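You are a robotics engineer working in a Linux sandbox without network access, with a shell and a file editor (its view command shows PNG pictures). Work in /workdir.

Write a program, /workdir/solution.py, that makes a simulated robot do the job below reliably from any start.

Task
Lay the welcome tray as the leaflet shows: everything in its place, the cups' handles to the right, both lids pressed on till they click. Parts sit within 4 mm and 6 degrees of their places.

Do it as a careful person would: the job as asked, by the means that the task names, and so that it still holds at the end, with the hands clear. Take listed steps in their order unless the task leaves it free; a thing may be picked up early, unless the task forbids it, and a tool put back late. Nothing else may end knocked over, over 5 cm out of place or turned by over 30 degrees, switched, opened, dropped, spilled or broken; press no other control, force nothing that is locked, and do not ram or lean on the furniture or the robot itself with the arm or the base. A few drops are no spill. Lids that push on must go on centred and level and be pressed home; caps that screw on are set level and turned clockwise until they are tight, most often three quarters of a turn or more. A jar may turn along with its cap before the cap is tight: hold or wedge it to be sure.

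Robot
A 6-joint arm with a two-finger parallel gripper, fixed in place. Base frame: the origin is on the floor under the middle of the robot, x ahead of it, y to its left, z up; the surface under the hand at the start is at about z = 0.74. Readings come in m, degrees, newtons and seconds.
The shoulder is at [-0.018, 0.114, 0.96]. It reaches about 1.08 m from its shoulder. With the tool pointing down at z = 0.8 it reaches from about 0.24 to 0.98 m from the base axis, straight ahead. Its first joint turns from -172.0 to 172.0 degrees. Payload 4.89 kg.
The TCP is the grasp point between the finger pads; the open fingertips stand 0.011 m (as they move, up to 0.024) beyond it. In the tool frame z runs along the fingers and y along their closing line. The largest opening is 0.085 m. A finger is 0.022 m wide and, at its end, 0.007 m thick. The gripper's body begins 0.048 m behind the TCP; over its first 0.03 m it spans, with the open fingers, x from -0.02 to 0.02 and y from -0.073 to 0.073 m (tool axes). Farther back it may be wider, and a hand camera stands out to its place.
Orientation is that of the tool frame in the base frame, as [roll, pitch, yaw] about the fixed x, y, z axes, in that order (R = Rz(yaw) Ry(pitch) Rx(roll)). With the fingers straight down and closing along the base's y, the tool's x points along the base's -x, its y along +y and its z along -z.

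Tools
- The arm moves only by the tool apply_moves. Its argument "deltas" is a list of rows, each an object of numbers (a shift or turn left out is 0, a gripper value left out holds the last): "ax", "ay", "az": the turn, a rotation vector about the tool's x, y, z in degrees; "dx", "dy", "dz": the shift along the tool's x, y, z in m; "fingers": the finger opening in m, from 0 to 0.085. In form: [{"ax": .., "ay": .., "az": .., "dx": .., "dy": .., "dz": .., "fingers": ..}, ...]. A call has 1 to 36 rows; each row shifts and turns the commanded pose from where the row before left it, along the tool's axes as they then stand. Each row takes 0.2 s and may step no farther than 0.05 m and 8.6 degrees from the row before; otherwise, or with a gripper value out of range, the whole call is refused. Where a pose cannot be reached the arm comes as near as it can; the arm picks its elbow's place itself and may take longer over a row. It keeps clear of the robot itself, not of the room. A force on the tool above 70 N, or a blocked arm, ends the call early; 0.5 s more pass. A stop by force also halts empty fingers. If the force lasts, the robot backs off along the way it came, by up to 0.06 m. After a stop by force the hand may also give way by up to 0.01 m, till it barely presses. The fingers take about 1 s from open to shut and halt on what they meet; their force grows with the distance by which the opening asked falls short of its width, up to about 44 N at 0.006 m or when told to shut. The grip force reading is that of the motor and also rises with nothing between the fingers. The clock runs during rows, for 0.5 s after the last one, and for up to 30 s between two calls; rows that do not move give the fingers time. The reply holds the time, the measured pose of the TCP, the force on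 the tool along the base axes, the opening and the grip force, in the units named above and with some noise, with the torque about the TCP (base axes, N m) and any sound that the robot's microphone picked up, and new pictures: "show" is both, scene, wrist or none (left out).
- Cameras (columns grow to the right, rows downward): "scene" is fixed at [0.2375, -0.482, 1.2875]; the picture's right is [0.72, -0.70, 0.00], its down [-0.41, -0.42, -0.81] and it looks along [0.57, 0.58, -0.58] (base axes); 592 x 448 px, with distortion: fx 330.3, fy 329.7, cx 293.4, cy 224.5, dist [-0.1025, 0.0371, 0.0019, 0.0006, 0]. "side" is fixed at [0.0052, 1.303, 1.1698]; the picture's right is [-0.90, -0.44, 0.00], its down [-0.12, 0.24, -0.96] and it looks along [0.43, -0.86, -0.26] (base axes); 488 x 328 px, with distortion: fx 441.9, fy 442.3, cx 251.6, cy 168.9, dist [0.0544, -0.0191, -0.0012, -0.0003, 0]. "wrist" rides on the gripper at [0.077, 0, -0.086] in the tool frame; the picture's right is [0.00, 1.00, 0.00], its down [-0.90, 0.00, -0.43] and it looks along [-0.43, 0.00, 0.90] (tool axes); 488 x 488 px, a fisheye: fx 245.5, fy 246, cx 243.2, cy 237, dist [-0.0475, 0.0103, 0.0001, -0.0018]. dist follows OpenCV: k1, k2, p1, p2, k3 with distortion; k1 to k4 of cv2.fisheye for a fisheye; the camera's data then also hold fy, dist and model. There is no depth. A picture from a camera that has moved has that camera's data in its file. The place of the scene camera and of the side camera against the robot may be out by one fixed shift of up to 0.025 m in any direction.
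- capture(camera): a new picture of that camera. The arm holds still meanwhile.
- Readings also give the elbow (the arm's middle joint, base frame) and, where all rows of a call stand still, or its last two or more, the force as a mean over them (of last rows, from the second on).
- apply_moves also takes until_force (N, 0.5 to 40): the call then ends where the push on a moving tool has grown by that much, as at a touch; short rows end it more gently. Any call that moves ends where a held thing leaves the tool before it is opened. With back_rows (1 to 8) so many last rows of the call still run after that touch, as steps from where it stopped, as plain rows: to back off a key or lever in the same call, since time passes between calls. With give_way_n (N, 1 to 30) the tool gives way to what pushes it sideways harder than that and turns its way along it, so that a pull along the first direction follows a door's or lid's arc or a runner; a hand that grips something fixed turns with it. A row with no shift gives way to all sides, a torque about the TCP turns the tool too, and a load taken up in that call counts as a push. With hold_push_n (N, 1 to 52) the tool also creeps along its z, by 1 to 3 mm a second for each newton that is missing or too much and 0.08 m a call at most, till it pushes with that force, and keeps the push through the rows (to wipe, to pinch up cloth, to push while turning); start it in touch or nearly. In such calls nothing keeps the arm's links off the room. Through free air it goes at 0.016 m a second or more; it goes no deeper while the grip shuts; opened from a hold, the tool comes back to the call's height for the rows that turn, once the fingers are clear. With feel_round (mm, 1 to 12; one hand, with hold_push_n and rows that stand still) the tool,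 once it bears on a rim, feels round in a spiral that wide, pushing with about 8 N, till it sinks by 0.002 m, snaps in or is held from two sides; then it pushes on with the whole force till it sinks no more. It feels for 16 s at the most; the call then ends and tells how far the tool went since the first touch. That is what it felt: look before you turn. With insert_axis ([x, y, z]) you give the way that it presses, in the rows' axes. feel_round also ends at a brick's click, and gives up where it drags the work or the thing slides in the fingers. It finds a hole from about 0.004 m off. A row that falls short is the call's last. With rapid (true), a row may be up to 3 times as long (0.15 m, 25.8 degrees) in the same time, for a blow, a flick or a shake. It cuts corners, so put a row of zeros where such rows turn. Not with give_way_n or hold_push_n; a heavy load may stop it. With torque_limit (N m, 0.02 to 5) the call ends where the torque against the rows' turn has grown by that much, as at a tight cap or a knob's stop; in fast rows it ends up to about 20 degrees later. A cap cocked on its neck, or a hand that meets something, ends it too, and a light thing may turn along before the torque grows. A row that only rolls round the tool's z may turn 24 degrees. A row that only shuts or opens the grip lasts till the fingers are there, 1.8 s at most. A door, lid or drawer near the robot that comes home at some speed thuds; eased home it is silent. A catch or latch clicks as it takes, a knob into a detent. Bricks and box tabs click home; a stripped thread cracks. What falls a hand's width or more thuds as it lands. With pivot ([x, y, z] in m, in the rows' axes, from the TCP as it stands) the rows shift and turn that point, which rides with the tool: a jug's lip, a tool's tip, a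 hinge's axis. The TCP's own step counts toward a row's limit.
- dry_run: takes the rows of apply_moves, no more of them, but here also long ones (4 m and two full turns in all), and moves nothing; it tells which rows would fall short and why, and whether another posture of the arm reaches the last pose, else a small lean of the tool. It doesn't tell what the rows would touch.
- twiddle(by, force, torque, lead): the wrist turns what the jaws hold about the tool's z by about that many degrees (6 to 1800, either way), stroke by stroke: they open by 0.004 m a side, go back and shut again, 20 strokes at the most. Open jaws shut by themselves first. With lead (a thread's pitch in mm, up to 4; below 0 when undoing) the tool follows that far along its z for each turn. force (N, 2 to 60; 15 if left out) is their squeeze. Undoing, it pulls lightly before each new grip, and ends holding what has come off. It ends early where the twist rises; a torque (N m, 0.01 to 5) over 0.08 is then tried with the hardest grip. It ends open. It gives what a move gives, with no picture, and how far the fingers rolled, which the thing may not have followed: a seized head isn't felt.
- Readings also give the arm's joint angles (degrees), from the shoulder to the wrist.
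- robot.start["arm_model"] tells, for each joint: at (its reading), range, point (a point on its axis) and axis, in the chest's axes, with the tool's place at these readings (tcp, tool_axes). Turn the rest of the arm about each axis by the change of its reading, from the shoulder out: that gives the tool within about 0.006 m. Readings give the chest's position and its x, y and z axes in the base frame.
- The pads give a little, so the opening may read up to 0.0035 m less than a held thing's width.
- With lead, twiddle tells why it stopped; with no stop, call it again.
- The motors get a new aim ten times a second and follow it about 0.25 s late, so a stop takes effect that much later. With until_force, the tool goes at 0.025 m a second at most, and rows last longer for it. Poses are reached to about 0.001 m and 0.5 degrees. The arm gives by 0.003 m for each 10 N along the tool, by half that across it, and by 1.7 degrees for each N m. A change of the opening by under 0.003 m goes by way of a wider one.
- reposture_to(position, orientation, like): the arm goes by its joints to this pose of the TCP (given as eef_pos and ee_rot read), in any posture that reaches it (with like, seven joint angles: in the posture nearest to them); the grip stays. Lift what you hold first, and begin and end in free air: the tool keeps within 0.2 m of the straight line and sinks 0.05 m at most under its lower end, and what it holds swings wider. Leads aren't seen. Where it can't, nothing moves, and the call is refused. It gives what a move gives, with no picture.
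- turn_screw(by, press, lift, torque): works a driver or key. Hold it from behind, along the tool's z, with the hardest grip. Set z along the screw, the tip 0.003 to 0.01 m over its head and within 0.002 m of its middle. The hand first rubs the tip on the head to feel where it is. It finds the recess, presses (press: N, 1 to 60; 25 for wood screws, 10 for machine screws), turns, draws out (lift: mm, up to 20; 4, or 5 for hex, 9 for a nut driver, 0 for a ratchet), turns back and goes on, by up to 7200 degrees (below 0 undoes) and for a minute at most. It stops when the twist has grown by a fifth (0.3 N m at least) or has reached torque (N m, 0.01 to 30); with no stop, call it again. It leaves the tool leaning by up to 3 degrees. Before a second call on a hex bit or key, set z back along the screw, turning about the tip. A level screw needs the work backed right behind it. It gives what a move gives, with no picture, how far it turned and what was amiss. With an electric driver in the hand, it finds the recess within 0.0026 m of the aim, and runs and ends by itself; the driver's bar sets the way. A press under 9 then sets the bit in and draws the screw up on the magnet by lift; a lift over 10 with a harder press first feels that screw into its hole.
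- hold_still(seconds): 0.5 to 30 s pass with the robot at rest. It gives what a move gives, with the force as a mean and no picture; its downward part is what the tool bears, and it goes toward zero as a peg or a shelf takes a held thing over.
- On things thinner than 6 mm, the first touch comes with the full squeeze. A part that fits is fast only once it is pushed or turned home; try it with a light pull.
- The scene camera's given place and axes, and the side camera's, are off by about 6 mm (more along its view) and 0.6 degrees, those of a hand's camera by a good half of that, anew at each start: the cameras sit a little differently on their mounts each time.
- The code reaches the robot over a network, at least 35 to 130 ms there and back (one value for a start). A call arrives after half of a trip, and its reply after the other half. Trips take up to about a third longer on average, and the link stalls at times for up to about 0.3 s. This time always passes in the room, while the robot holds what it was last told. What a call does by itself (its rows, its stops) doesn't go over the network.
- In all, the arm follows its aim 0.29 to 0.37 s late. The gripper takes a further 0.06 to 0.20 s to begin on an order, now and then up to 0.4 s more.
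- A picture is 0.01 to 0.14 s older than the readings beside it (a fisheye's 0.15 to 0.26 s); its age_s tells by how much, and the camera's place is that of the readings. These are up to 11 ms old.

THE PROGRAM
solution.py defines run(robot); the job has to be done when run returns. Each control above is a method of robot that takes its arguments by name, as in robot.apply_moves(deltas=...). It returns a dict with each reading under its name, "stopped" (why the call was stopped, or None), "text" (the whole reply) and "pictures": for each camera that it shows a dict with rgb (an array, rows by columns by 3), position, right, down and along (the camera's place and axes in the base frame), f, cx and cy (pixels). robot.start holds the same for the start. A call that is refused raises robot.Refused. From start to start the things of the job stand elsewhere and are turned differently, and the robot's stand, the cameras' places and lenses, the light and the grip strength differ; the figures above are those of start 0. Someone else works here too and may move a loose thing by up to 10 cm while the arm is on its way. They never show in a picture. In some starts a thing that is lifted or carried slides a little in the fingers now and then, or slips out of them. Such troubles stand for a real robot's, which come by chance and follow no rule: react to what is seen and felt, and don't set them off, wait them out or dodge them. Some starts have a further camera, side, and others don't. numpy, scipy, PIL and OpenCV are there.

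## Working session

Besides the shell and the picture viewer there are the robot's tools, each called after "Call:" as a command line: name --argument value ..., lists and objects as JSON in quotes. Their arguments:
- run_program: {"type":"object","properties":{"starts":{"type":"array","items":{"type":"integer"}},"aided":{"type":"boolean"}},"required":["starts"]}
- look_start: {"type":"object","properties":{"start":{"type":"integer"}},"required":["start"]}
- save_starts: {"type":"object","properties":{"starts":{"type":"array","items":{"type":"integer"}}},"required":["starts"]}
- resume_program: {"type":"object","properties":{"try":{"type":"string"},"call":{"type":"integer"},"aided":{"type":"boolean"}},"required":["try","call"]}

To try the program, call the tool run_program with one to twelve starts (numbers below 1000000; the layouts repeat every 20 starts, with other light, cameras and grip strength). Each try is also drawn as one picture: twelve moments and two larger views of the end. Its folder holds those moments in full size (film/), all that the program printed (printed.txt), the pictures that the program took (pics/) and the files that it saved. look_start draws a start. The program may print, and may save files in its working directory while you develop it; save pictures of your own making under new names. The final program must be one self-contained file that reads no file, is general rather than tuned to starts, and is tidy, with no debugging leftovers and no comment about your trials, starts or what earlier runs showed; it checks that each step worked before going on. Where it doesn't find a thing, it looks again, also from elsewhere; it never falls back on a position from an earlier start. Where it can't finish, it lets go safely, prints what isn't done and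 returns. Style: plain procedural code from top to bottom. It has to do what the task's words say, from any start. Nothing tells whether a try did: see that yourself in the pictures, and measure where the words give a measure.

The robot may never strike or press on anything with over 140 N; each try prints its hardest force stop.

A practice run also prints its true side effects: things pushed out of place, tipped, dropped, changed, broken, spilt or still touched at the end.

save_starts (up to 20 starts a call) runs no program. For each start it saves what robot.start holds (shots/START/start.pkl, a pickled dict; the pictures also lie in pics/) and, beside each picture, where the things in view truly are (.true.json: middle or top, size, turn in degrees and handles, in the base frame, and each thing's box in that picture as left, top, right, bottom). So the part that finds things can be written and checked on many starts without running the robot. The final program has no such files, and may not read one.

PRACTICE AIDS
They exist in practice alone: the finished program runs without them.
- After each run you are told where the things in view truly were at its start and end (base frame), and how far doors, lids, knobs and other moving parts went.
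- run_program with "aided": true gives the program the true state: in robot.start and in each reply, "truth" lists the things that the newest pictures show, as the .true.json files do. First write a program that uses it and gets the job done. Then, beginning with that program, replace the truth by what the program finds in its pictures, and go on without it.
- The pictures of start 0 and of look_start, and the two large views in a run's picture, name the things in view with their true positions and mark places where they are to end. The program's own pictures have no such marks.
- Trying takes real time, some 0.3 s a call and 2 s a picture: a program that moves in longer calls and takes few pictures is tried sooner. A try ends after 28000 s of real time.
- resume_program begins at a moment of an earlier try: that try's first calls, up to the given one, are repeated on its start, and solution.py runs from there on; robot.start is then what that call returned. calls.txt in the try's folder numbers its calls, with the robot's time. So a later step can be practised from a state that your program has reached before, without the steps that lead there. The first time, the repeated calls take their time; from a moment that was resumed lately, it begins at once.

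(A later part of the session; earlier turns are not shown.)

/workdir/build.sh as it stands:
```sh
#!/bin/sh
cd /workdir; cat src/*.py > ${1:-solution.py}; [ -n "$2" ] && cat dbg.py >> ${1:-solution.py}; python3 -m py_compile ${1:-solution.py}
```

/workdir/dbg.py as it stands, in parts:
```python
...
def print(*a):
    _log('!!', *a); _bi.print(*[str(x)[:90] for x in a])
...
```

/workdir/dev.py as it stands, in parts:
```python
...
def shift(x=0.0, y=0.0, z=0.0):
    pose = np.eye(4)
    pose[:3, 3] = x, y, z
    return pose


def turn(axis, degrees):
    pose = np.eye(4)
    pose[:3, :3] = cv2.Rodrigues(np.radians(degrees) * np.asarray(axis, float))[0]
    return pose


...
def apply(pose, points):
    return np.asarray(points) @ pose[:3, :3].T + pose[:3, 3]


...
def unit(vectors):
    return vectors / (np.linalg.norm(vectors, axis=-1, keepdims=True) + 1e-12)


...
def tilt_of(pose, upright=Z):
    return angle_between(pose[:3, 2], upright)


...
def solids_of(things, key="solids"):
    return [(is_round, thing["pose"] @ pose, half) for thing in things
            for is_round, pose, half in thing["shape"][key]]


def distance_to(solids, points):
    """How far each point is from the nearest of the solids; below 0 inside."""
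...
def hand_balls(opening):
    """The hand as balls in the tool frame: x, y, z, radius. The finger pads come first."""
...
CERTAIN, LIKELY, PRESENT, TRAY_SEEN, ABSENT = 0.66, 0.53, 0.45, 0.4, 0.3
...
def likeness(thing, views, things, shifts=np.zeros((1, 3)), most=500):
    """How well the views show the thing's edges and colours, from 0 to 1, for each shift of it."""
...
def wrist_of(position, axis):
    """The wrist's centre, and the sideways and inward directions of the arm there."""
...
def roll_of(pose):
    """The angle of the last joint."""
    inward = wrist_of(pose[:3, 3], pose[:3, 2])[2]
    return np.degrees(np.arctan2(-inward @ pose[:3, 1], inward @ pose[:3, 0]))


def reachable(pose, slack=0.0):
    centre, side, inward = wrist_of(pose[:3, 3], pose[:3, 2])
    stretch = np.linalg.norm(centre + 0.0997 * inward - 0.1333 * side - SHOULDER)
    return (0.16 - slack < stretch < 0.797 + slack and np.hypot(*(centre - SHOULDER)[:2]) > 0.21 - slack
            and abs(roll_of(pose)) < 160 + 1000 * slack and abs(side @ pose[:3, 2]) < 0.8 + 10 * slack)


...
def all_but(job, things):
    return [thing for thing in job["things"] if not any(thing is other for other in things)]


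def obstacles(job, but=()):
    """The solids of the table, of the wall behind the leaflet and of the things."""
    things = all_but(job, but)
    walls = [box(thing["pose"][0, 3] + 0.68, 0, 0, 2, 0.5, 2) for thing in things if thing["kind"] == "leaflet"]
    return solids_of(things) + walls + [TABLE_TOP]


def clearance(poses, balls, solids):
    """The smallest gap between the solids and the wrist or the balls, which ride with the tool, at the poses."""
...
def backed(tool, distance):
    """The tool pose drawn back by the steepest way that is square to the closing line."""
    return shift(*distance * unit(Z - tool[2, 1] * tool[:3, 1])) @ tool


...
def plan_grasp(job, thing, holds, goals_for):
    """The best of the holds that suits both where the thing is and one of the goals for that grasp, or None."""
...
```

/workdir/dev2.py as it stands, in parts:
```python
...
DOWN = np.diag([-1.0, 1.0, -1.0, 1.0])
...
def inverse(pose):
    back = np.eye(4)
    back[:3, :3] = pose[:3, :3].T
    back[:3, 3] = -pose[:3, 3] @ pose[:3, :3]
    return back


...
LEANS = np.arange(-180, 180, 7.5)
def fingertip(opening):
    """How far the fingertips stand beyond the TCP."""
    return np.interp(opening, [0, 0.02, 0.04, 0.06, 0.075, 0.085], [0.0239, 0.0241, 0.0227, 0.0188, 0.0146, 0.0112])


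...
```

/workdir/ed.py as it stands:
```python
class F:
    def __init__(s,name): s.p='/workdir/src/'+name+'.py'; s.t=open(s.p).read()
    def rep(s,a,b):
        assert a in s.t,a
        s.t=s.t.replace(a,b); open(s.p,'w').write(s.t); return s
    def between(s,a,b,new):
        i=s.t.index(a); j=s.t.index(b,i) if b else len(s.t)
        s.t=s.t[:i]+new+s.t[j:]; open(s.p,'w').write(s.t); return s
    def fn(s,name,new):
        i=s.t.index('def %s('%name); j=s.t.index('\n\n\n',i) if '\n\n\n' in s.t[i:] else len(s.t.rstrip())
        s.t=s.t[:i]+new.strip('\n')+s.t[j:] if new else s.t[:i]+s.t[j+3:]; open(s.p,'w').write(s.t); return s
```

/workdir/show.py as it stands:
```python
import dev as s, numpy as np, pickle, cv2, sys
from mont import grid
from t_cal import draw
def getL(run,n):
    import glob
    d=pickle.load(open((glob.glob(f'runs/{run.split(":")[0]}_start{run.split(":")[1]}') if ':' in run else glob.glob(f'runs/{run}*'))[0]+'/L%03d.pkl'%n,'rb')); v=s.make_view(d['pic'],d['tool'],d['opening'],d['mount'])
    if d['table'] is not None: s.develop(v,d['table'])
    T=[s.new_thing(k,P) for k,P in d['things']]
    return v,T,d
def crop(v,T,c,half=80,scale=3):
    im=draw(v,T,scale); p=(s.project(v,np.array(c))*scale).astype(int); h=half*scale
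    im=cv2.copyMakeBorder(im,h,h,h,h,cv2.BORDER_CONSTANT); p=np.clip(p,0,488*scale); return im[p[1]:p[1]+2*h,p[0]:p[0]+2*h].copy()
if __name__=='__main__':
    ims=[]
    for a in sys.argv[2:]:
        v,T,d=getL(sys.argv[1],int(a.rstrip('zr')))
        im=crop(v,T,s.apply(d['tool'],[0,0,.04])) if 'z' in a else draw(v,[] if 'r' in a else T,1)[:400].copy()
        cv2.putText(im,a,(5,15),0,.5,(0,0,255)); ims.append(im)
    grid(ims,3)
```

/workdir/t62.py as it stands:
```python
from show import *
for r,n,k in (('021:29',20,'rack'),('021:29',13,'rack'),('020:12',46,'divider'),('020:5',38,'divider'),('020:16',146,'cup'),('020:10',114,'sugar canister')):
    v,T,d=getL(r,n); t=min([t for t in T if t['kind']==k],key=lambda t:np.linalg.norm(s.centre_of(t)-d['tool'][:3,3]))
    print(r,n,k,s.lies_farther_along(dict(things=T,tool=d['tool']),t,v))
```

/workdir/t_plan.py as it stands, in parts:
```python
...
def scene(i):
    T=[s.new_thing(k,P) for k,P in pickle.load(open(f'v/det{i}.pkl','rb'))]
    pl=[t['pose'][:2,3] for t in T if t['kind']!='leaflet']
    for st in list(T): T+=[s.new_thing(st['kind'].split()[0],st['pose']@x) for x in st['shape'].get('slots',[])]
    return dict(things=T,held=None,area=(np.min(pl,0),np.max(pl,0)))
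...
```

View /workdir/v/a.png

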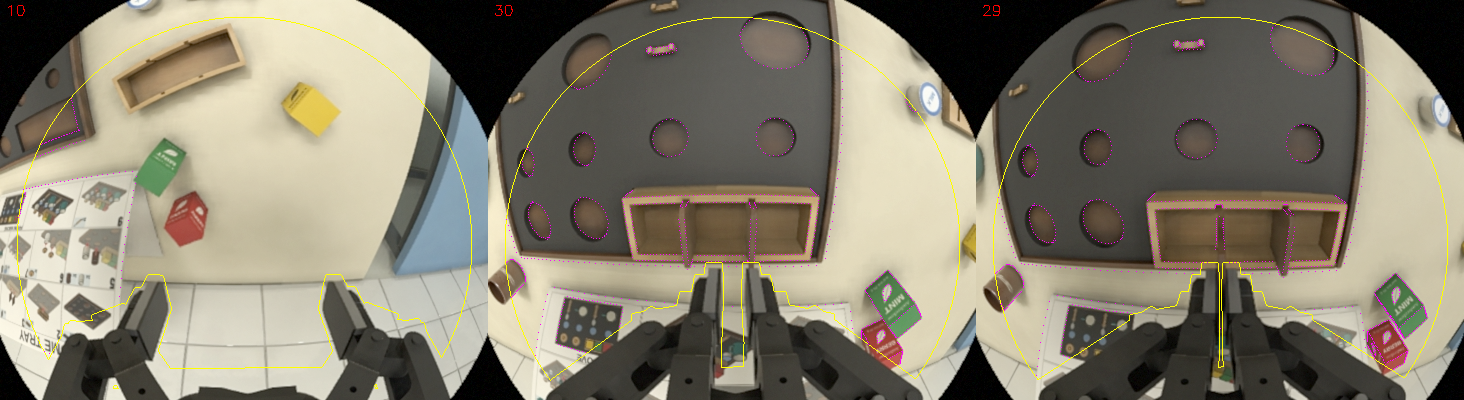

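```bash
cd /workdir && export OMP_NUM_THREADS=1 OPENBLAS_NUM_THREADS=1 && cat t68.out; cat > t69.py <<'E'
from show import *
v,T,d=getL('022:36',29); red=[t for t in T if t['kind']=='red pack'][0]
job=dict(things=T,held=None); L=s.solids_of([T[1]])
for h in red['shape']['holds']:
    tool=red['pose']@h['grasp']
    if s.tilt_of(tool,-s.Z)>62 or abs(tool[2,1])>.7: continue
    way=[s.backed(tool,x) for x in (0,.012,.03,.06,.1)]
    if not s.reachable(tool,.02): continue
    B=s.hand_balls(h['width']+.009); dd=np.array([s.distance_to(L,s.apply(p,B[:,:3]))-B[:,3] for p in way]); i,j=np.unravel_index(dd.argmin(),dd.shape)
    st=[np.linalg.norm(c+.0997*inw-.1333*side-s.SHOULDER) for c,side,inw in (s.wrist_of(p[:3,3],p[:3,2]) for p in (tool,way[-1]))]
    print(round(s.tilt_of(tool,-s.Z)),round(s.roll_of(tool)),tool[:3,2].round(2),np.round(st,3),'all %.4f'%s.clearance(way,B,L),'hand %.4f'%dd.min(),i,B[j].round(3),'wall %.3f'%s.clearance(way,B,s.obstacles(job)[-2:-1]))
E
python3 t69.py; cat t_plan.py
```

```text
60 -4 [ 0.78  0.38 -0.5 ] [0.652 0.641] all -0.0046 hand -0.0046 0 [ 0.006 -0.056 -0.05   0.007] wall 0.156
53 -5 [ 0.71  0.35 -0.61] [0.654 0.648] all -0.0031 hand -0.0031 0 [ 0.006 -0.056 -0.05   0.007] wall 0.156
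45 -6 [ 0.64  0.31 -0.71] [0.663 0.662] all -0.0025 hand -0.0025 0 [ 0.    -0.058 -0.061  0.007] wall 0.156
38 -6 [ 0.55  0.27 -0.79] [0.677 0.681] all -0.0024 hand -0.0024 0 [ 0.006 -0.058 -0.061  0.007] wall 0.156
30 -7 [ 0.45  0.22 -0.87] [0.697 0.705] all -0.0009 hand -0.0009 0 [ 0.006 -0.058 -0.061  0.007] wall 0.157
23 -7 [ 0.34  0.17 -0.92] [0.722 0.733] all -0.0000 hand -0.0000 0 [ 0.006 -0.061 -0.072  0.007] wall 0.157
15 -7 [ 0.23  0.11 -0.97] [0.75  0.764] all 0.0011 hand 0.0011 0 [ 0.006 -0.063 -0.083  0.007] wall 0.151
8 -7 [ 0.12  0.06 -0.99] [0.782 0.797] all 0.0039 hand 0.0039 0 [ 0.006 -0.063 -0.083  0.007] wall 0.138
0 -7 [ 0. -0. -1.] [0.815 0.832] all 0.0091 hand 0.0091 1 [ 0.006 -0.063 -0.083  0.007] wall 0.123
22 -104 [-0.17  0.34 -0.92] [0.817 0.832] all -0.0547 hand -0.0547 2 [ 0.082  0.    -0.098  0.026] wall 0.081
15 -101 [-0.11  0.23 -0.97] [0.815 0.832] all -0.0460 hand -0.0460 2 [ 0.082  0.    -0.098  0.026] wall 0.094
7 -99 [-0.06  0.12 -0.99] [0.815 0.831] all -0.0356 hand -0.0356 2 [ 0.082  0.    -0.098  0.026] wall 0.108
0 -97 [ 0. -0. -1.] [0.815 0.832] all -0.0237 hand -0.0237 1 [ 0.082  0.    -0.098  0.026] wall 0.116
8 -95 [ 0.06 -0.12 -0.99] [0.816 0.833] all -0.0106 hand -0.0106 0 [ 0.082  0.    -0.098  0.026] wall 0.121
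0 173 [ 0. -0. -1.] [0.815 0.832] all 0.0091 hand 0.0091 1 [-0.006  0.063 -0.083  0.007] wall 0.083
8 173 [ 0.12  0.06 -0.99] [0.782 0.797] all 0.0039 hand 0.0039 0 [-0.006  0.063 -0.083  0.007] wall 0.096
15 173 [ 0.23  0.11 -0.97] [0.75  0.764] all 0.0011 hand 0.0011 0 [-0.006  0.063 -0.083  0.007] wall 0.110
23 173 [ 0.34  0.17 -0.92] [0.722 0.733] all -0.0000 hand -0.0000 0 [-0.006  0.061 -0.072  0.007] wall 0.125
30 173 [ 0.45  0.22 -0.87] [0.697 0.705] all -0.0009 hand -0.0009 0 [-0.006  0.058 -0.061  0.007] wall 0.140
38 174 [ 0.55  0.27 -0.79] [0.677 0.681] all -0.0024 hand -0.0024 0 [-0.006  0.058 -0.061  0.007] wall 0.156
45 174 [ 0.64  0.31 -0.71] [0.663 0.662] all -0.0025 hand -0.0025 0 [ 0.     0.058 -0.061  0.007] wall 0.156
53 175 [ 0.71  0.35 -0.61] [0.654 0.648] all -0.0031 hand -0.0031 0 [-0.006  0.056 -0.05   0.007] wall 0.156
60 176 [ 0.78  0.38 -0.5 ] [0.652 0.641] all -0.0046 hand -0.0046 0 [-0.006  0.056 -0.05   0.007] wall 0.156
8 85 [ 0.06 -0.12 -0.99] [0.816 0.833] all 0.0320 hand 0.0320 0 [-0.04   0.    -0.1    0.022] wall 0.121
0 83 [ 0. -0. -1.] [0.815 0.832] all 0.0181 hand 0.0181 0 [-0.04   0.    -0.1    0.022] wall 0.116
7 81 [-0.06  0.12 -0.99] [0.815 0.831] all 0.0056 hand 0.0056 1 [-0.04   0.    -0.1    0.022] wall 0.108
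15 79 [-0.11  0.23 -0.97] [0.815 0.832] all -0.0060 hand -0.0060 1 [-0.04   0.    -0.1    0.022] wall 0.094
22 76 [-0.17  0.34 -0.92] [0.817 0.832] all -0.0174 hand -0.0174 0 [ 0.     0.    -0.17   0.042] wall 0.081
60 -4 [ 0.78  0.38 -0.5 ] [0.655 0.64 ] all -0.0101 hand -0.0101 0 [ 0.006 -0.058 -0.061  0.007] wall 0.158
53 -5 [ 0.71  0.35 -0.61] [0.656 0.647] all -0.0095 hand -0.0095 0 [ 0.006 -0.058 -0.061  0.007] wall 0.157
45 -6 [ 0.64  0.31 -0.71] [0.663 0.659] all -0.0074 hand -0.0074 0 [ 0.006 -0.058 -0.061  0.007] wall 0.157
38 -6 [ 0.55  0.27 -0.79] [0.677 0.678] all -0.0053 hand -0.0053 0 [-0.006 -0.061 -0.072  0.007] wall 0.157
30 -7 [ 0.45  0.22 -0.87] [0.696 0.701] all -0.0060 hand -0.0060 0 [ 0.006 -0.061 -0.072  0.007] wall 0.157
30 173 [ 0.45  0.22 -0.87] [0.696 0.701] all -0.0060 hand -0.0060 0 [-0.006  0.061 -0.072  0.007] wall 0.141
38 174 [ 0.55  0.27 -0.79] [0.677 0.678] all -0.0053 hand -0.0053 0 [ 0.006  0.061 -0.072  0.007] wall 0.157
45 174 [ 0.64  0.31 -0.71] [0.663 0.659] all -0.0074 hand -0.0074 0 [-0.006  0.058 -0.061  0.007] wall 0.157
53 175 [ 0.71  0.35 -0.61] [0.656 0.647] all -0.0095 hand -0.0095 0 [-0.006  0.058 -0.061  0.007] wall 0.157
60 176 [ 0.78  0.38 -0.5 ] [0.655 0.64 ] all -0.0101 hand -0.0101 0 [-0.006  0.058 -0.061  0.007] wall 0.158
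import dev2 as s, numpy as np, pickle, time, sys
def scene(i):
    T=[s.new_thing(k,P) for k,P in pickle.load(open(f'v/det{i}.pkl','rb'))]
    pl=[t['pose'][:2,3] for t in T if t['kind']!='leaflet']
    for st in list(T): T+=[s.new_thing(st['kind'].split()[0],st['pose']@x) for x in st['shape'].get('slots',[])]
    return dict(things=T,held=None,area=(np.min(pl,0),np.max(pl,0)))
if __name__=='__main__':
  for i in eval(sys.argv[1]):
    job=scene(i); T=job['things']; out=[]; t0=time.time()
    steps=[dict(kind=k,on=on,place=p,depth=d,thing=None) for k,on,p,d in s.STEPS]
    for st in steps:
        base=next(t for t in T if t['kind']==st['on']); t=st['thing']=s.choose_part(job,st,steps); kind=st['kind']
        G=[(0,base['pose']@st['place']@w) for w in t['shape']['twins']]
        p=s.plan_grasp(job,t,[h for h in t["shape"]["holds"] if not h["probe"]],lambda g:G)
        out.append(kind[:2]+('NONE' if p is None else '%.1f'%p['cost']+('/%.0f'%l if (l:=s.angle_between(p['grasp'][:3,2],-s.Z))>1 else '')))
        t['base']=base; t['pose']=base['pose']@st['place']
    print(i,' '.join(out),'%.0fs'%(time.time()-t0),flush=True)
```

```bash
cd /workdir && export OMP_NUM_THREADS=1 OPENBLAS_NUM_THREADS=1 && cat t68.out; PYTHONPATH=. python3 - <<'E'
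from ed import F
F('g_handle').rep("reachable(tool) and reachable(way_down[-1])","reachable(tool) and reachable(way_down[-1], 0.005)")
E
./build.sh dev2.py; cat > t70.py <<'E'
from t_plan import *
R=[]
for i in range(20):
    job=scene(i); T=job['things']; L=T[1]
    for t in T[2:18]:
        h=s.apply(t['pose'],t['shape']['hull']); p=t['pose'][:3,3]
        gap=np.abs(h[:,1]-L['pose'][1,3]).min()-.21 if p[0]>L['pose'][0,3]-.12 else 1
        R.append((np.hypot(p[0]-.06,p[1]),gap,p[0]-L['pose'][0,3],i,t['kind'],p[:2].round(2)))
print(*['%.3f %.3f %.3f %d %s %s'%r for r in sorted(R,key=lambda r:-r[0])[:10]],sep='\n'); print()
print(*['%.3f %.3f %.3f %d %s %s'%r for r in sorted(R,key=lambda r:r[1])[:12]],sep='\n')
print([tuple(scene(i)['things'][1]['pose'][:2,3].round(2).tolist()) for i in range(20)])
E
python3 t70.py
```

```text
1.019 1.000 -0.139 5 milk [0.85 0.64]
1.010 0.123 -0.018 18 red pack [0.96 0.46]
1.007 0.089 0.040 10 yellow pack [0.95 0.46]
1.006 0.178 -0.104 5 green pack [0.89 0.57]
0.981 0.241 -0.051 6 red pack [0.81 0.63]
0.977 0.074 -0.105 4 yellow pack [0.9  0.51]
0.973 1.000 -0.194 4 red pack [0.81 0.62]
0.970 0.129 -0.067 15 milk [0.83 0.59]
0.962 0.036 -0.101 3 cup [ 0.83 -0.57]
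0.958 0.221 -0.106 10 red pack [0.81 0.6 ]

0.828 0.025 -0.092 16 green pack [0.78 0.4 ]
0.847 0.031 -0.028 17 green pack [0.82 0.37]
0.962 0.036 -0.101 3 cup [ 0.83 -0.57]
0.710 0.038 -0.104 6 cup [ 0.76 -0.12]
0.899 0.041 -0.067 7 green pack [0.83 0.47]
0.923 0.041 -0.011 18 sugar canister [ 0.97 -0.17]
0.951 0.046 -0.046 18 yellow pack [0.93 0.38]
0.765 0.047 -0.006 13 green pack [0.8  0.21]
0.800 0.049 -0.005 14 coffee canister [ 0.85 -0.14]
0.919 0.051 -0.002 16 red pack [0.87 0.43]
0.705 0.052 -0.112 17 cup [ 0.74 -0.19]
0.778 0.057 -0.097 10 cup [ 0.82 -0.18]
[(0.86, 0.02), (0.89, 0.09), (0.94, 0.19), (0.94, -0.29), (1.0, 0.2), (0.99, 0.16), (0.86, 0.16), (0.89, 0.2), (0.86, 0.11), (1.0, 0.01), (0.91, 0.14), (0.81, 0.06), (0.9, 0.13), (0.8, -0.07), (0.85, 0.14), (0.9, 0.23), (0.88, 0.14), (0.85, 0.1), (0.98, 0.1), (0.9, 0.09)]
```

```bash
cd /workdir && export OMP_NUM_THREADS=1 OPENBLAS_NUM_THREADS=1 && cat t68.out; ps aux | grep "t68" | head -2; cat > t71.py <<'E'
from t_plan import *
import multiprocessing as mp
def work(i):
    rng=np.random.default_rng(i); job=scene(i); T=job['things']; L=T[1]; out=[]
    for kind,side in (('red pack',1),('cup',-1),('sugar canister',-1),('milk',1),('lid',-1),('rack',1)):
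        t=[t for t in T if t['kind']==kind][0]; j=dict(job,things=T[:2]+[t],tray=T[0])
        for k in range(8):
            t['pose']=s.turn(s.Z,rng.uniform(0,360)); h=s.apply(t['pose'],t['shape']['hull']); gap=rng.uniform(.03,.09); dx=rng.uniform(-.12,.03)-.06*(kind=='rack')
            t['pose']=s.shift(L['pose'][0,3]+dx,L['pose'][1,3]+side*(.21+gap-(side*h[:,1]).min()),.74)@t['pose']
            if np.hypot(t['pose'][0,3]-.06,t['pose'][1,3])>1.02: continue
            G=[(0,s.shift(.5,.5,.74)@s.turn(s.Z,a)) for a in range(0,360,45)]
            p=s.plan_grasp(j,t,t['shape']['holds'],lambda g:G)
            out.append((kind,p['cost'] if p else 99,i,gap,dx,np.hypot(t['pose'][0,3]-.06,t['pose'][1,3])))
    return out
if __name__=='__main__':
    R=sum(mp.Pool(2).map(work,range(20)),[])
    for k in dict.fromkeys(r[0] for r in R):
        c=np.array([r[1] for r in R if r[0]==k]); print(k,len(c),'none',(c>98).sum(),'cost>8',(c>8).sum(),[tuple(np.round(r[3:],3).tolist()) for r in R if r[0]==k and r[1]>98][:6])
E
time timeout 500 python3 t71.py
```

```text
agent     3444  0.0  0.0   7696  3176 ?        S    13:25   0:00 timeout 300 python3 -u t68.py
red pack 151 none 6 cost>8 6 [(0.054, -0.046, 0.994), (0.034, -0.037, 0.994), (0.048, 0.025, 0.977), (0.058, 0.025, 1.011), (0.041, -0.016, 0.903), (0.049, -0.01, 0.986)]
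cup 153 none 1 cost>8 1 [(0.035, 0.02, 0.995)]
sugar canister 157 none 0 cost>8 0 []
milk 154 none 0 cost>8 0 []
lid 156 none 0 cost>8 20 []
rack 154 none 8 cost>8 8 [(0.057, -0.059, 0.97), (0.063, -0.061, 0.977), (0.051, -0.085, 1.014), (0.05, -0.061, 1.004), (0.066, -0.069, 1.0), (0.052, -0.117, 0.958)]
real	1m55.956s
user	3m32.312s
sys	0m0.060s
```

```bash
cd /workdir && export OMP_NUM_THREADS=1 OPENBLAS_NUM_THREADS=1 && cat t68.out; PYTHONPATH=. python3 - <<'E'
from ed import F
b=F('b_models')
b.rep('''# holds:  the grasps, each with a cost, the tool's pose on the thing and the width there.
''','''# holds:  the ways to grasp it.
''')
b.fn('hold','''
def new_hold(grasp, width, cost=0.0, probe=False):
    """grasp: the tool's pose on the thing. probe: the fingertips first feel for what the thing lies on.

    askew: the hand comes leaning sideways by that much, and the pads tip the thing over to them.
    """
    return dict(grasp=grasp, width=width, cost=cost, probe=probe, askew=0)


def hold(point, bite, width, spins, cost=0.0, least_lean=0, most_lean=180):
    """Grasps whose fingertips reach past the point by the bite, turned and leaning all ways."""
    tip = shift(z=bite - fingertip(width))
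    return [new_hold(shift(*point) @ turn(Z, spin) @ DOWN @ turn(Y, lean) @ tip, width, cost)
            for spin in spins for lean in LEANS if least_lean <= abs(lean) <= most_lean]
''')
b.fn('pinch','''
def pinch(corner, width, cost, most_lean=70, probe=False):
    """Grasps on a low thing: the pads shut along the pose's x, with their lowest corners at its origin."""
    tools = [DOWN @ turn(Y, lean) @ shift(0.011 * np.sign(lean), 0, -fingertip(width))
             for lean in LEANS if abs(lean) <= most_lean]
    return [new_hold(corner @ turn(Z, spin) @ tool, width, cost, probe) for spin in (90, 270) for tool in tools]


def tool_on(thing, one):
    """The tool pose from which the thing is taken with that hold."""
    return thing["pose"] @ one["grasp"] @ turn(X, one["askew"])
''')
b.rep('''    holds = hold((0, 0, 0.056), 0.014, 0.042, range(0, 360, 90))
''','''    holds = hold((0, 0, 0.056), 0.014, 0.042, range(0, 360, 90))
    holds += [dict(one, cost=2.5, askew=askew) for one in holds for askew in (-10, 10)]
''')
g=F('g_handle')
g.rep('''[(one, thing["pose"] @ one["grasp"]) for one in holds]''','''[(one, tool_on(thing, one)) for one in holds]''')
g.rep('''thing["pose"] @ plan["grasp"]''','''tool_on(thing, plan)''')
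F('h_run').rep('''[dict(cost=0, grasp=inverse(job["in hand"]), width=job["grip"], probe=False)]''','''[new_hold(inverse(job["in hand"]), job["grip"])]''')
E
./build.sh dev2.py; sed -i "s/for kind,side in (('red pack',1),.*:$/for kind,side in (('red pack',1),):/" t71.py; time timeout 500 python3 t71.py; timeout 280 python3 t_plan.py "range(20)"
```

```text
1200 0 0
red pack 151 none 0 cost>8 2 []
0 ra1.7/7 di0.0 di0.0 re0.2 gr0.3 ye0.3 co0.0 su0.0 li1.4 li1.4 mi0.3 mi0.3 mi0.3 mi0.3 cu0.8 cu0.3 sp1.8/7 sp0.6 6s
1 ra0.3 di0.0 di0.0 re0.2 gr0.3 ye0.2 co0.0 su0.0 li1.4 li1.4 mi0.3 mi0.3 mi0.3 mi0.3 cu0.2 cu0.2 sp1.8/7 sp0.6 6s
2 ra0.3 di0.0 di0.0 re1.1/7 gr0.2 ye0.3 co0.0 su0.0 li1.4 li1.4 mi0.3 mi0.3 mi0.3 mi0.3 cu0.2 cu0.3 sp1.8/7 sp0.5 6s
3 ra0.8 di0.0 di0.0 re0.2 gr0.1 ye0.1 co0.9/7 su0.0 li1.4 li1.4 mi0.3 mi0.3 mi0.3 mi0.3 cu3.3/15 cu3.6/22 sp1.9/7 sp0.7 8s
4 ra0.3 di0.0 di0.0 re3.1/23 gr0.3 ye4.3/30 co0.0 su0.0 li1.4 li1.4 mi0.3 mi0.3 mi0.3 mi0.3 cu0.3 cu1.2/7 sp1.8/7 sp0.5 7s
5 ra0.2 di0.0 di0.0 re0.2 gr5.5/38 ye0.2 co0.0 su0.0 li1.4 li1.4 mi0.3 mi0.3 mi1.2/7 mi4.3/30 cu0.2 cu1.1/7 sp1.8/7 sp0.5 8s
6 ra0.3 di0.0 di0.1 re4.2/30 gr0.2 ye0.3 co0.0 su0.0 li1.4 li1.4 mi0.3 mi0.3 mi0.3 mi1.2/7 cu0.6 cu0.2 sp1.8/7 sp0.5 7s
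7 ra0.3 di0.1 di0.1 re2.1/15 gr1.2/7 ye2.1/15 co0.0 su0.0 li1.4 li1.4 mi0.3 mi0.3 mi0.3 mi0.3 cu0.1 cu0.9 sp1.8/7 sp0.5 6s
8 ra0.2 di0.0 di0.0 re0.2 gr0.2 ye1.2/7 co0.0 su0.0 li1.4 li1.4 mi0.3 mi0.3 mi0.4 mi0.3 cu0.3 cu0.5 sp1.8/7 sp0.6 6s
9 ra0.1 di0.2 di0.2 re2.9/23 gr0.0 ye0.0 co0.0 su0.0 li1.4 li1.4 mi0.3 mi0.3 mi0.3 mi0.3 cu0.2 cu0.5 sp2.0/7 sp0.8 7s
10 ra0.3 di0.0 di0.0 re3.2/23 gr0.2 ye5.5/38 co0.0 su0.0 li1.4 li1.4 mi0.3 mi0.3 mi0.3 mi0.3 cu0.1 cu0.6 sp1.8/7 sp0.5 6s
11 ra0.2 di0.0 di0.0 re0.2 gr0.2 ye0.2 co0.0 su0.0 li1.4 li1.4 mi0.3 mi0.3 mi0.3 mi0.3 cu0.1 cu0.2 sp1.8/7 sp0.6 6s
12 ra0.3 di0.0 di0.0 re0.2 gr0.2 ye2.2/15 co0.0 su0.0 li1.4 li1.4 mi0.3 mi0.3 mi0.3 mi0.3 cu0.4 cu0.8 sp1.8/7 sp0.6 6s
13 ra0.4 di0.0 di0.0 re0.3 gr0.4 ye0.2 co0.0 su0.0 li1.4 li1.4 mi0.3 mi0.3 mi0.3 mi0.3 cu0.3 cu0.9 sp1.8/7 sp0.6 6s
14 ra0.2 di0.0 di0.1 re0.2 gr0.2 ye1.2/7 co0.0 su0.0 li1.4 li1.4 mi0.3 mi0.3 mi0.3 mi0.3 cu0.5 cu0.3 sp1.8/7 sp0.5 6s
15 ra0.4 di0.0 di0.1 re0.2 gr0.3 ye0.2 co0.0 su0.0 li1.4 li1.4 mi0.3 mi0.3 mi0.3 mi3.2/23 cu0.4 cu0.6 sp2.3/7 sp1.0 7s
16 ra0.4 di0.0 di0.0 re1.6/7 gr0.3 ye0.3 co0.0 su0.0 li1.4 li1.4 mi0.3 mi0.3 mi0.3 mi0.3 cu0.3 cu0.9 sp1.8/7 sp0.6 6s
17 ra0.3 di0.0 di0.0 re0.2 gr0.4 ye2.2/15 co0.0 su0.0 li1.4 li1.4 mi0.3 mi0.3 mi0.3 mi0.3 cu0.8 cu0.2 sp1.8/7 sp0.6 6s
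18 ra0.3 di0.0 di0.0 re4.2/30 gr0.2 ye2.1/15 co0.0 su1.3/7 li1.4 li1.4 mi0.3 mi0.3 mi0.3 mi0.3 cu0.7 cu0.1 sp2.3/7 sp1.0 7s
19 ra0.3 di0.0 di0.0 re0.2 gr0.3 ye0.3 co0.0 su0.0 li1.4 li1.4 mi0.3 mi0.3 mi0.3 mi0.3 cu0.4 cu0.8 sp1.8/7 sp0.6 6s
real	0m6.211s
user	0m11.408s
sys	0m0.067s
```

```bash
cd /workdir && export OMP_NUM_THREADS=1 OPENBLAS_NUM_THREADS=1 && cat t58.py; PYTHONPATH=. python3 - <<'E'
from ed import F
F('g_handle').fn('lies_farther_along','''
def lies_farther_along(job, thing, view):
    """Whether the gripped thing shows clearly better when it is shifted along the pads."""
    along, others = unit(np.cross(job["tool"][:3, 1], Z)), all_but(job, [thing])
    half = np.ptp(apply(thing["pose"], thing["shape"]["hull"]) @ along) / 2
    poses = [shift(*by * along) @ thing["pose"] for by in np.arange(-half, half, 0.002)]
    scores = [likeness(dict(thing, pose=pose), [view], others)[0] for pose in poses]
    return max(scores) > max(PRESENT, likeness(thing, [view], others)[0] + 0.1)
''')
E
./build.sh dev.py; python3 t62.py
```

```text
from show import *
import glob,re,collections
res=collections.defaultdict(list)
for f in sorted(sum((glob.glob(f'runs/{k}_start*/log.txt') for k in sys.argv[1:]),[])):
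    run=f[5:8]+':'+f.split('start')[1].split('/')[0]; txt=open(f).read()
    if run=='019:2': txt=txt[:60000]
    for m in re.finditer(r'  plan cost \S+ lean (\d+)\S+ rolls \S+ \S+ tilt (\d+)[^\n]* w (\S+) [^\n]*\n(?:    #[^\n]*\n)*  L(\d+) locate  ([a-z ]+) (\d\.\d\d)',txt):
        n=int(m[4])+1; kind=m[5]; w=float(m[3])
        try: v,T,d=getL(run,n)
        except FileNotFoundError: continue
        if abs(d['opening']-w)>.004 or d['held']: continue
        t=min([t for t in T if t['kind']==kind],key=lambda t:np.linalg.norm(s.centre_of(t)-d['tool'][:3,3]))
        if np.linalg.norm(s.centre_of(t)-d['tool'][:3,3])>.07: continue
        l0=s.likeness(t,[v],T)[0]
        across=s.shift(*t['pose'][:3,3])@s.turn(s.Z,s.heading(d['tool'][:3,1]))
        s.fit(t,[v],T,s.spread_of(0.001,0.0004,about_z=1 if t['shape']['period'] else 0),across)
        l1=s.likeness(t,[v],T)[0]
        along=s.unit(np.cross(d['tool'][:3,1],s.Z)); ds=np.arange(-76,77,2)/1000; ds=ds[np.abs(ds)>.005]
        sc=[s.likeness(dict(t,pose=s.shift(*along*x)@t['pose']),[v],[o for o in T if o is not t],most=100)[0] for x in ds]
        res[kind.split()[-1]+(' fallen' if int(m[2])>8 else '')].append((round(l1,2),round(l0,2),round(max(sc),2),int(1000*ds[np.argmax(sc)]),round(s.share_in_sight(v,t,T),2),float(m[6]),run,n))
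for k,r in res.items():
    r=sorted(r); print(k,len(r),'med %.2f'%np.median([x[0] for x in r]),'max gain %.2f'%sorted(x[2]-x[0] for x in r)[-1]); 
    for x in r[:3]: print('     ',*x)
021:29 20 rack True
021:29 13 rack False
020:12 46 divider True
020:5 38 divider False
020:16 146 cup False
020:10 114 sugar canister False
```

```bash
cd /workdir && export OMP_NUM_THREADS=1 OPENBLAS_NUM_THREADS=1 && sed -i 's|ds=np.arange(-76,77,2)/1000;|hf=np.ptp(s.apply(t["pose"],t["shape"]["hull"])@along)/2; ds=np.arange(-hf,hf,.002);|; s|,most=100||; s|for x in r\[:3\]|for x in sorted(r,key=lambda x:x[0]-x[2])[:3]|' t58.py && time timeout 550 python3 t58.py 022 021
```

```text
rack 20 med 0.80 max gain 0.45
      0.39 0.39 0.84 -45 0.92 0.83 021:29 20
      0.76 0.75 0.65 6 0.95 0.71 021:27 13
      0.75 0.73 0.62 6 0.95 0.83 022:39 13
divider 56 med 0.70 max gain 0.11
      0.63 0.65 0.74 5 0.36 0.68 022:43 17
      0.57 0.56 0.63 5 0.42 0.71 022:32 17
      0.59 0.61 0.64 7 0.39 0.7 022:39 22
pack 55 med 0.84 max gain -0.11
      0.7 0.7 0.59 6 0.92 0.81 022:38 26
      0.78 0.78 0.67 6 0.96 0.81 021:26 26
      0.6 0.6 0.48 -5 1.0 0.86 021:25 29
canister 35 med 0.77 max gain -0.18
      0.66 0.65 0.48 6 0.88 0.81 022:36 62
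      0.74 0.74 0.53 6 0.83 0.85 022:37 41
      0.72 0.71 0.5 6 0.83 0.87 021:20 41
lid 34 med 0.69 max gain -0.14
      0.69 0.68 0.55 5 0.7 0.81 022:41 82
      0.74 0.73 0.58 5 0.73 0.83 022:34 56
      0.67 0.64 0.49 5 0.7 0.76 022:36 70
milk 68 med 0.74 max gain -0.12
      0.64 0.59 0.52 5 0.85 0.9 021:25 65
      0.6 0.6 0.34 -6 0.84 0.88 022:41 90
      0.63 0.63 0.36 -6 0.84 0.9 022:32 75
cup 38 med 0.73 max gain -0.07
      0.79 0.76 0.72 5 0.84 0.74 022:43 74
      0.76 0.73 0.62 6 0.86 0.72 022:43 70
      0.62 0.61 0.46 5 0.9 0.75 021:26 70
spoon 33 med 0.68 max gain -0.05
      0.64 0.6 0.59 -5 0.43 0.86 022:32 95
      0.62 0.61 0.55 -5 0.57 0.85 021:25 77
      0.62 0.61 0.55 -5 0.64 0.86 022:39 113
cup fallen 7 med 0.50 max gain 0.04
      0.45 0.44 0.49 5 0.59 0.85 022:43 82
      0.48 0.48 0.51 6 0.58 0.77 022:41 114
      0.48 0.48 0.46 20 0.58 0.76 022:41 138
divider fallen 2 med 0.76 max gain -0.01
      0.76 0.76 0.75 6 0.58 0.79 022:41 49
      0.76 0.76 0.52 -5 0.93 0.83 022:41 41
real	0m30.945s
user	0m29.562s
sys	0m0.524s
```

```bash
cd /workdir && export OMP_NUM_THREADS=1 OPENBLAS_NUM_THREADS=1 && PYTHONPATH=. python3 - <<'E'
from ed import F
F('g_handle').fn('lies_farther_along','''
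def lies_farther_along(job, thing, view):
    """Whether the gripped thing shows clearly better when it is shifted well along the pads."""
    along, others = unit(np.cross(job["tool"][:3, 1], Z)), all_but(job, [thing])
    half = np.ptp(apply(thing["pose"], thing["shape"]["hull"]) @ along) / 2
    slides = np.arange(-half, half, 0.002)
    scores = np.array([likeness(dict(thing, pose=shift(*by * along) @ thing["pose"]), [view], others) for by in slides])
    return scores.max() > max(PRESENT, scores[np.abs(slides) < 0.008].max() + 0.1)
''')
E
./build.sh dev.py; sed -i "s/('021:29',13,'rack')/('021:29',13,'rack'),('022:43',17,'divider'),('022:32',17,'divider')/" t62.py; python3 t62.py; ./build.sh solution.py dbg
```

```text
021:29 20 rack True
021:29 13 rack False
022:43 17 divider False
022:32 17 divider False
020:12 46 divider False
020:5 38 divider False
020:16 146 cup False
020:10 114 sugar canister False
```

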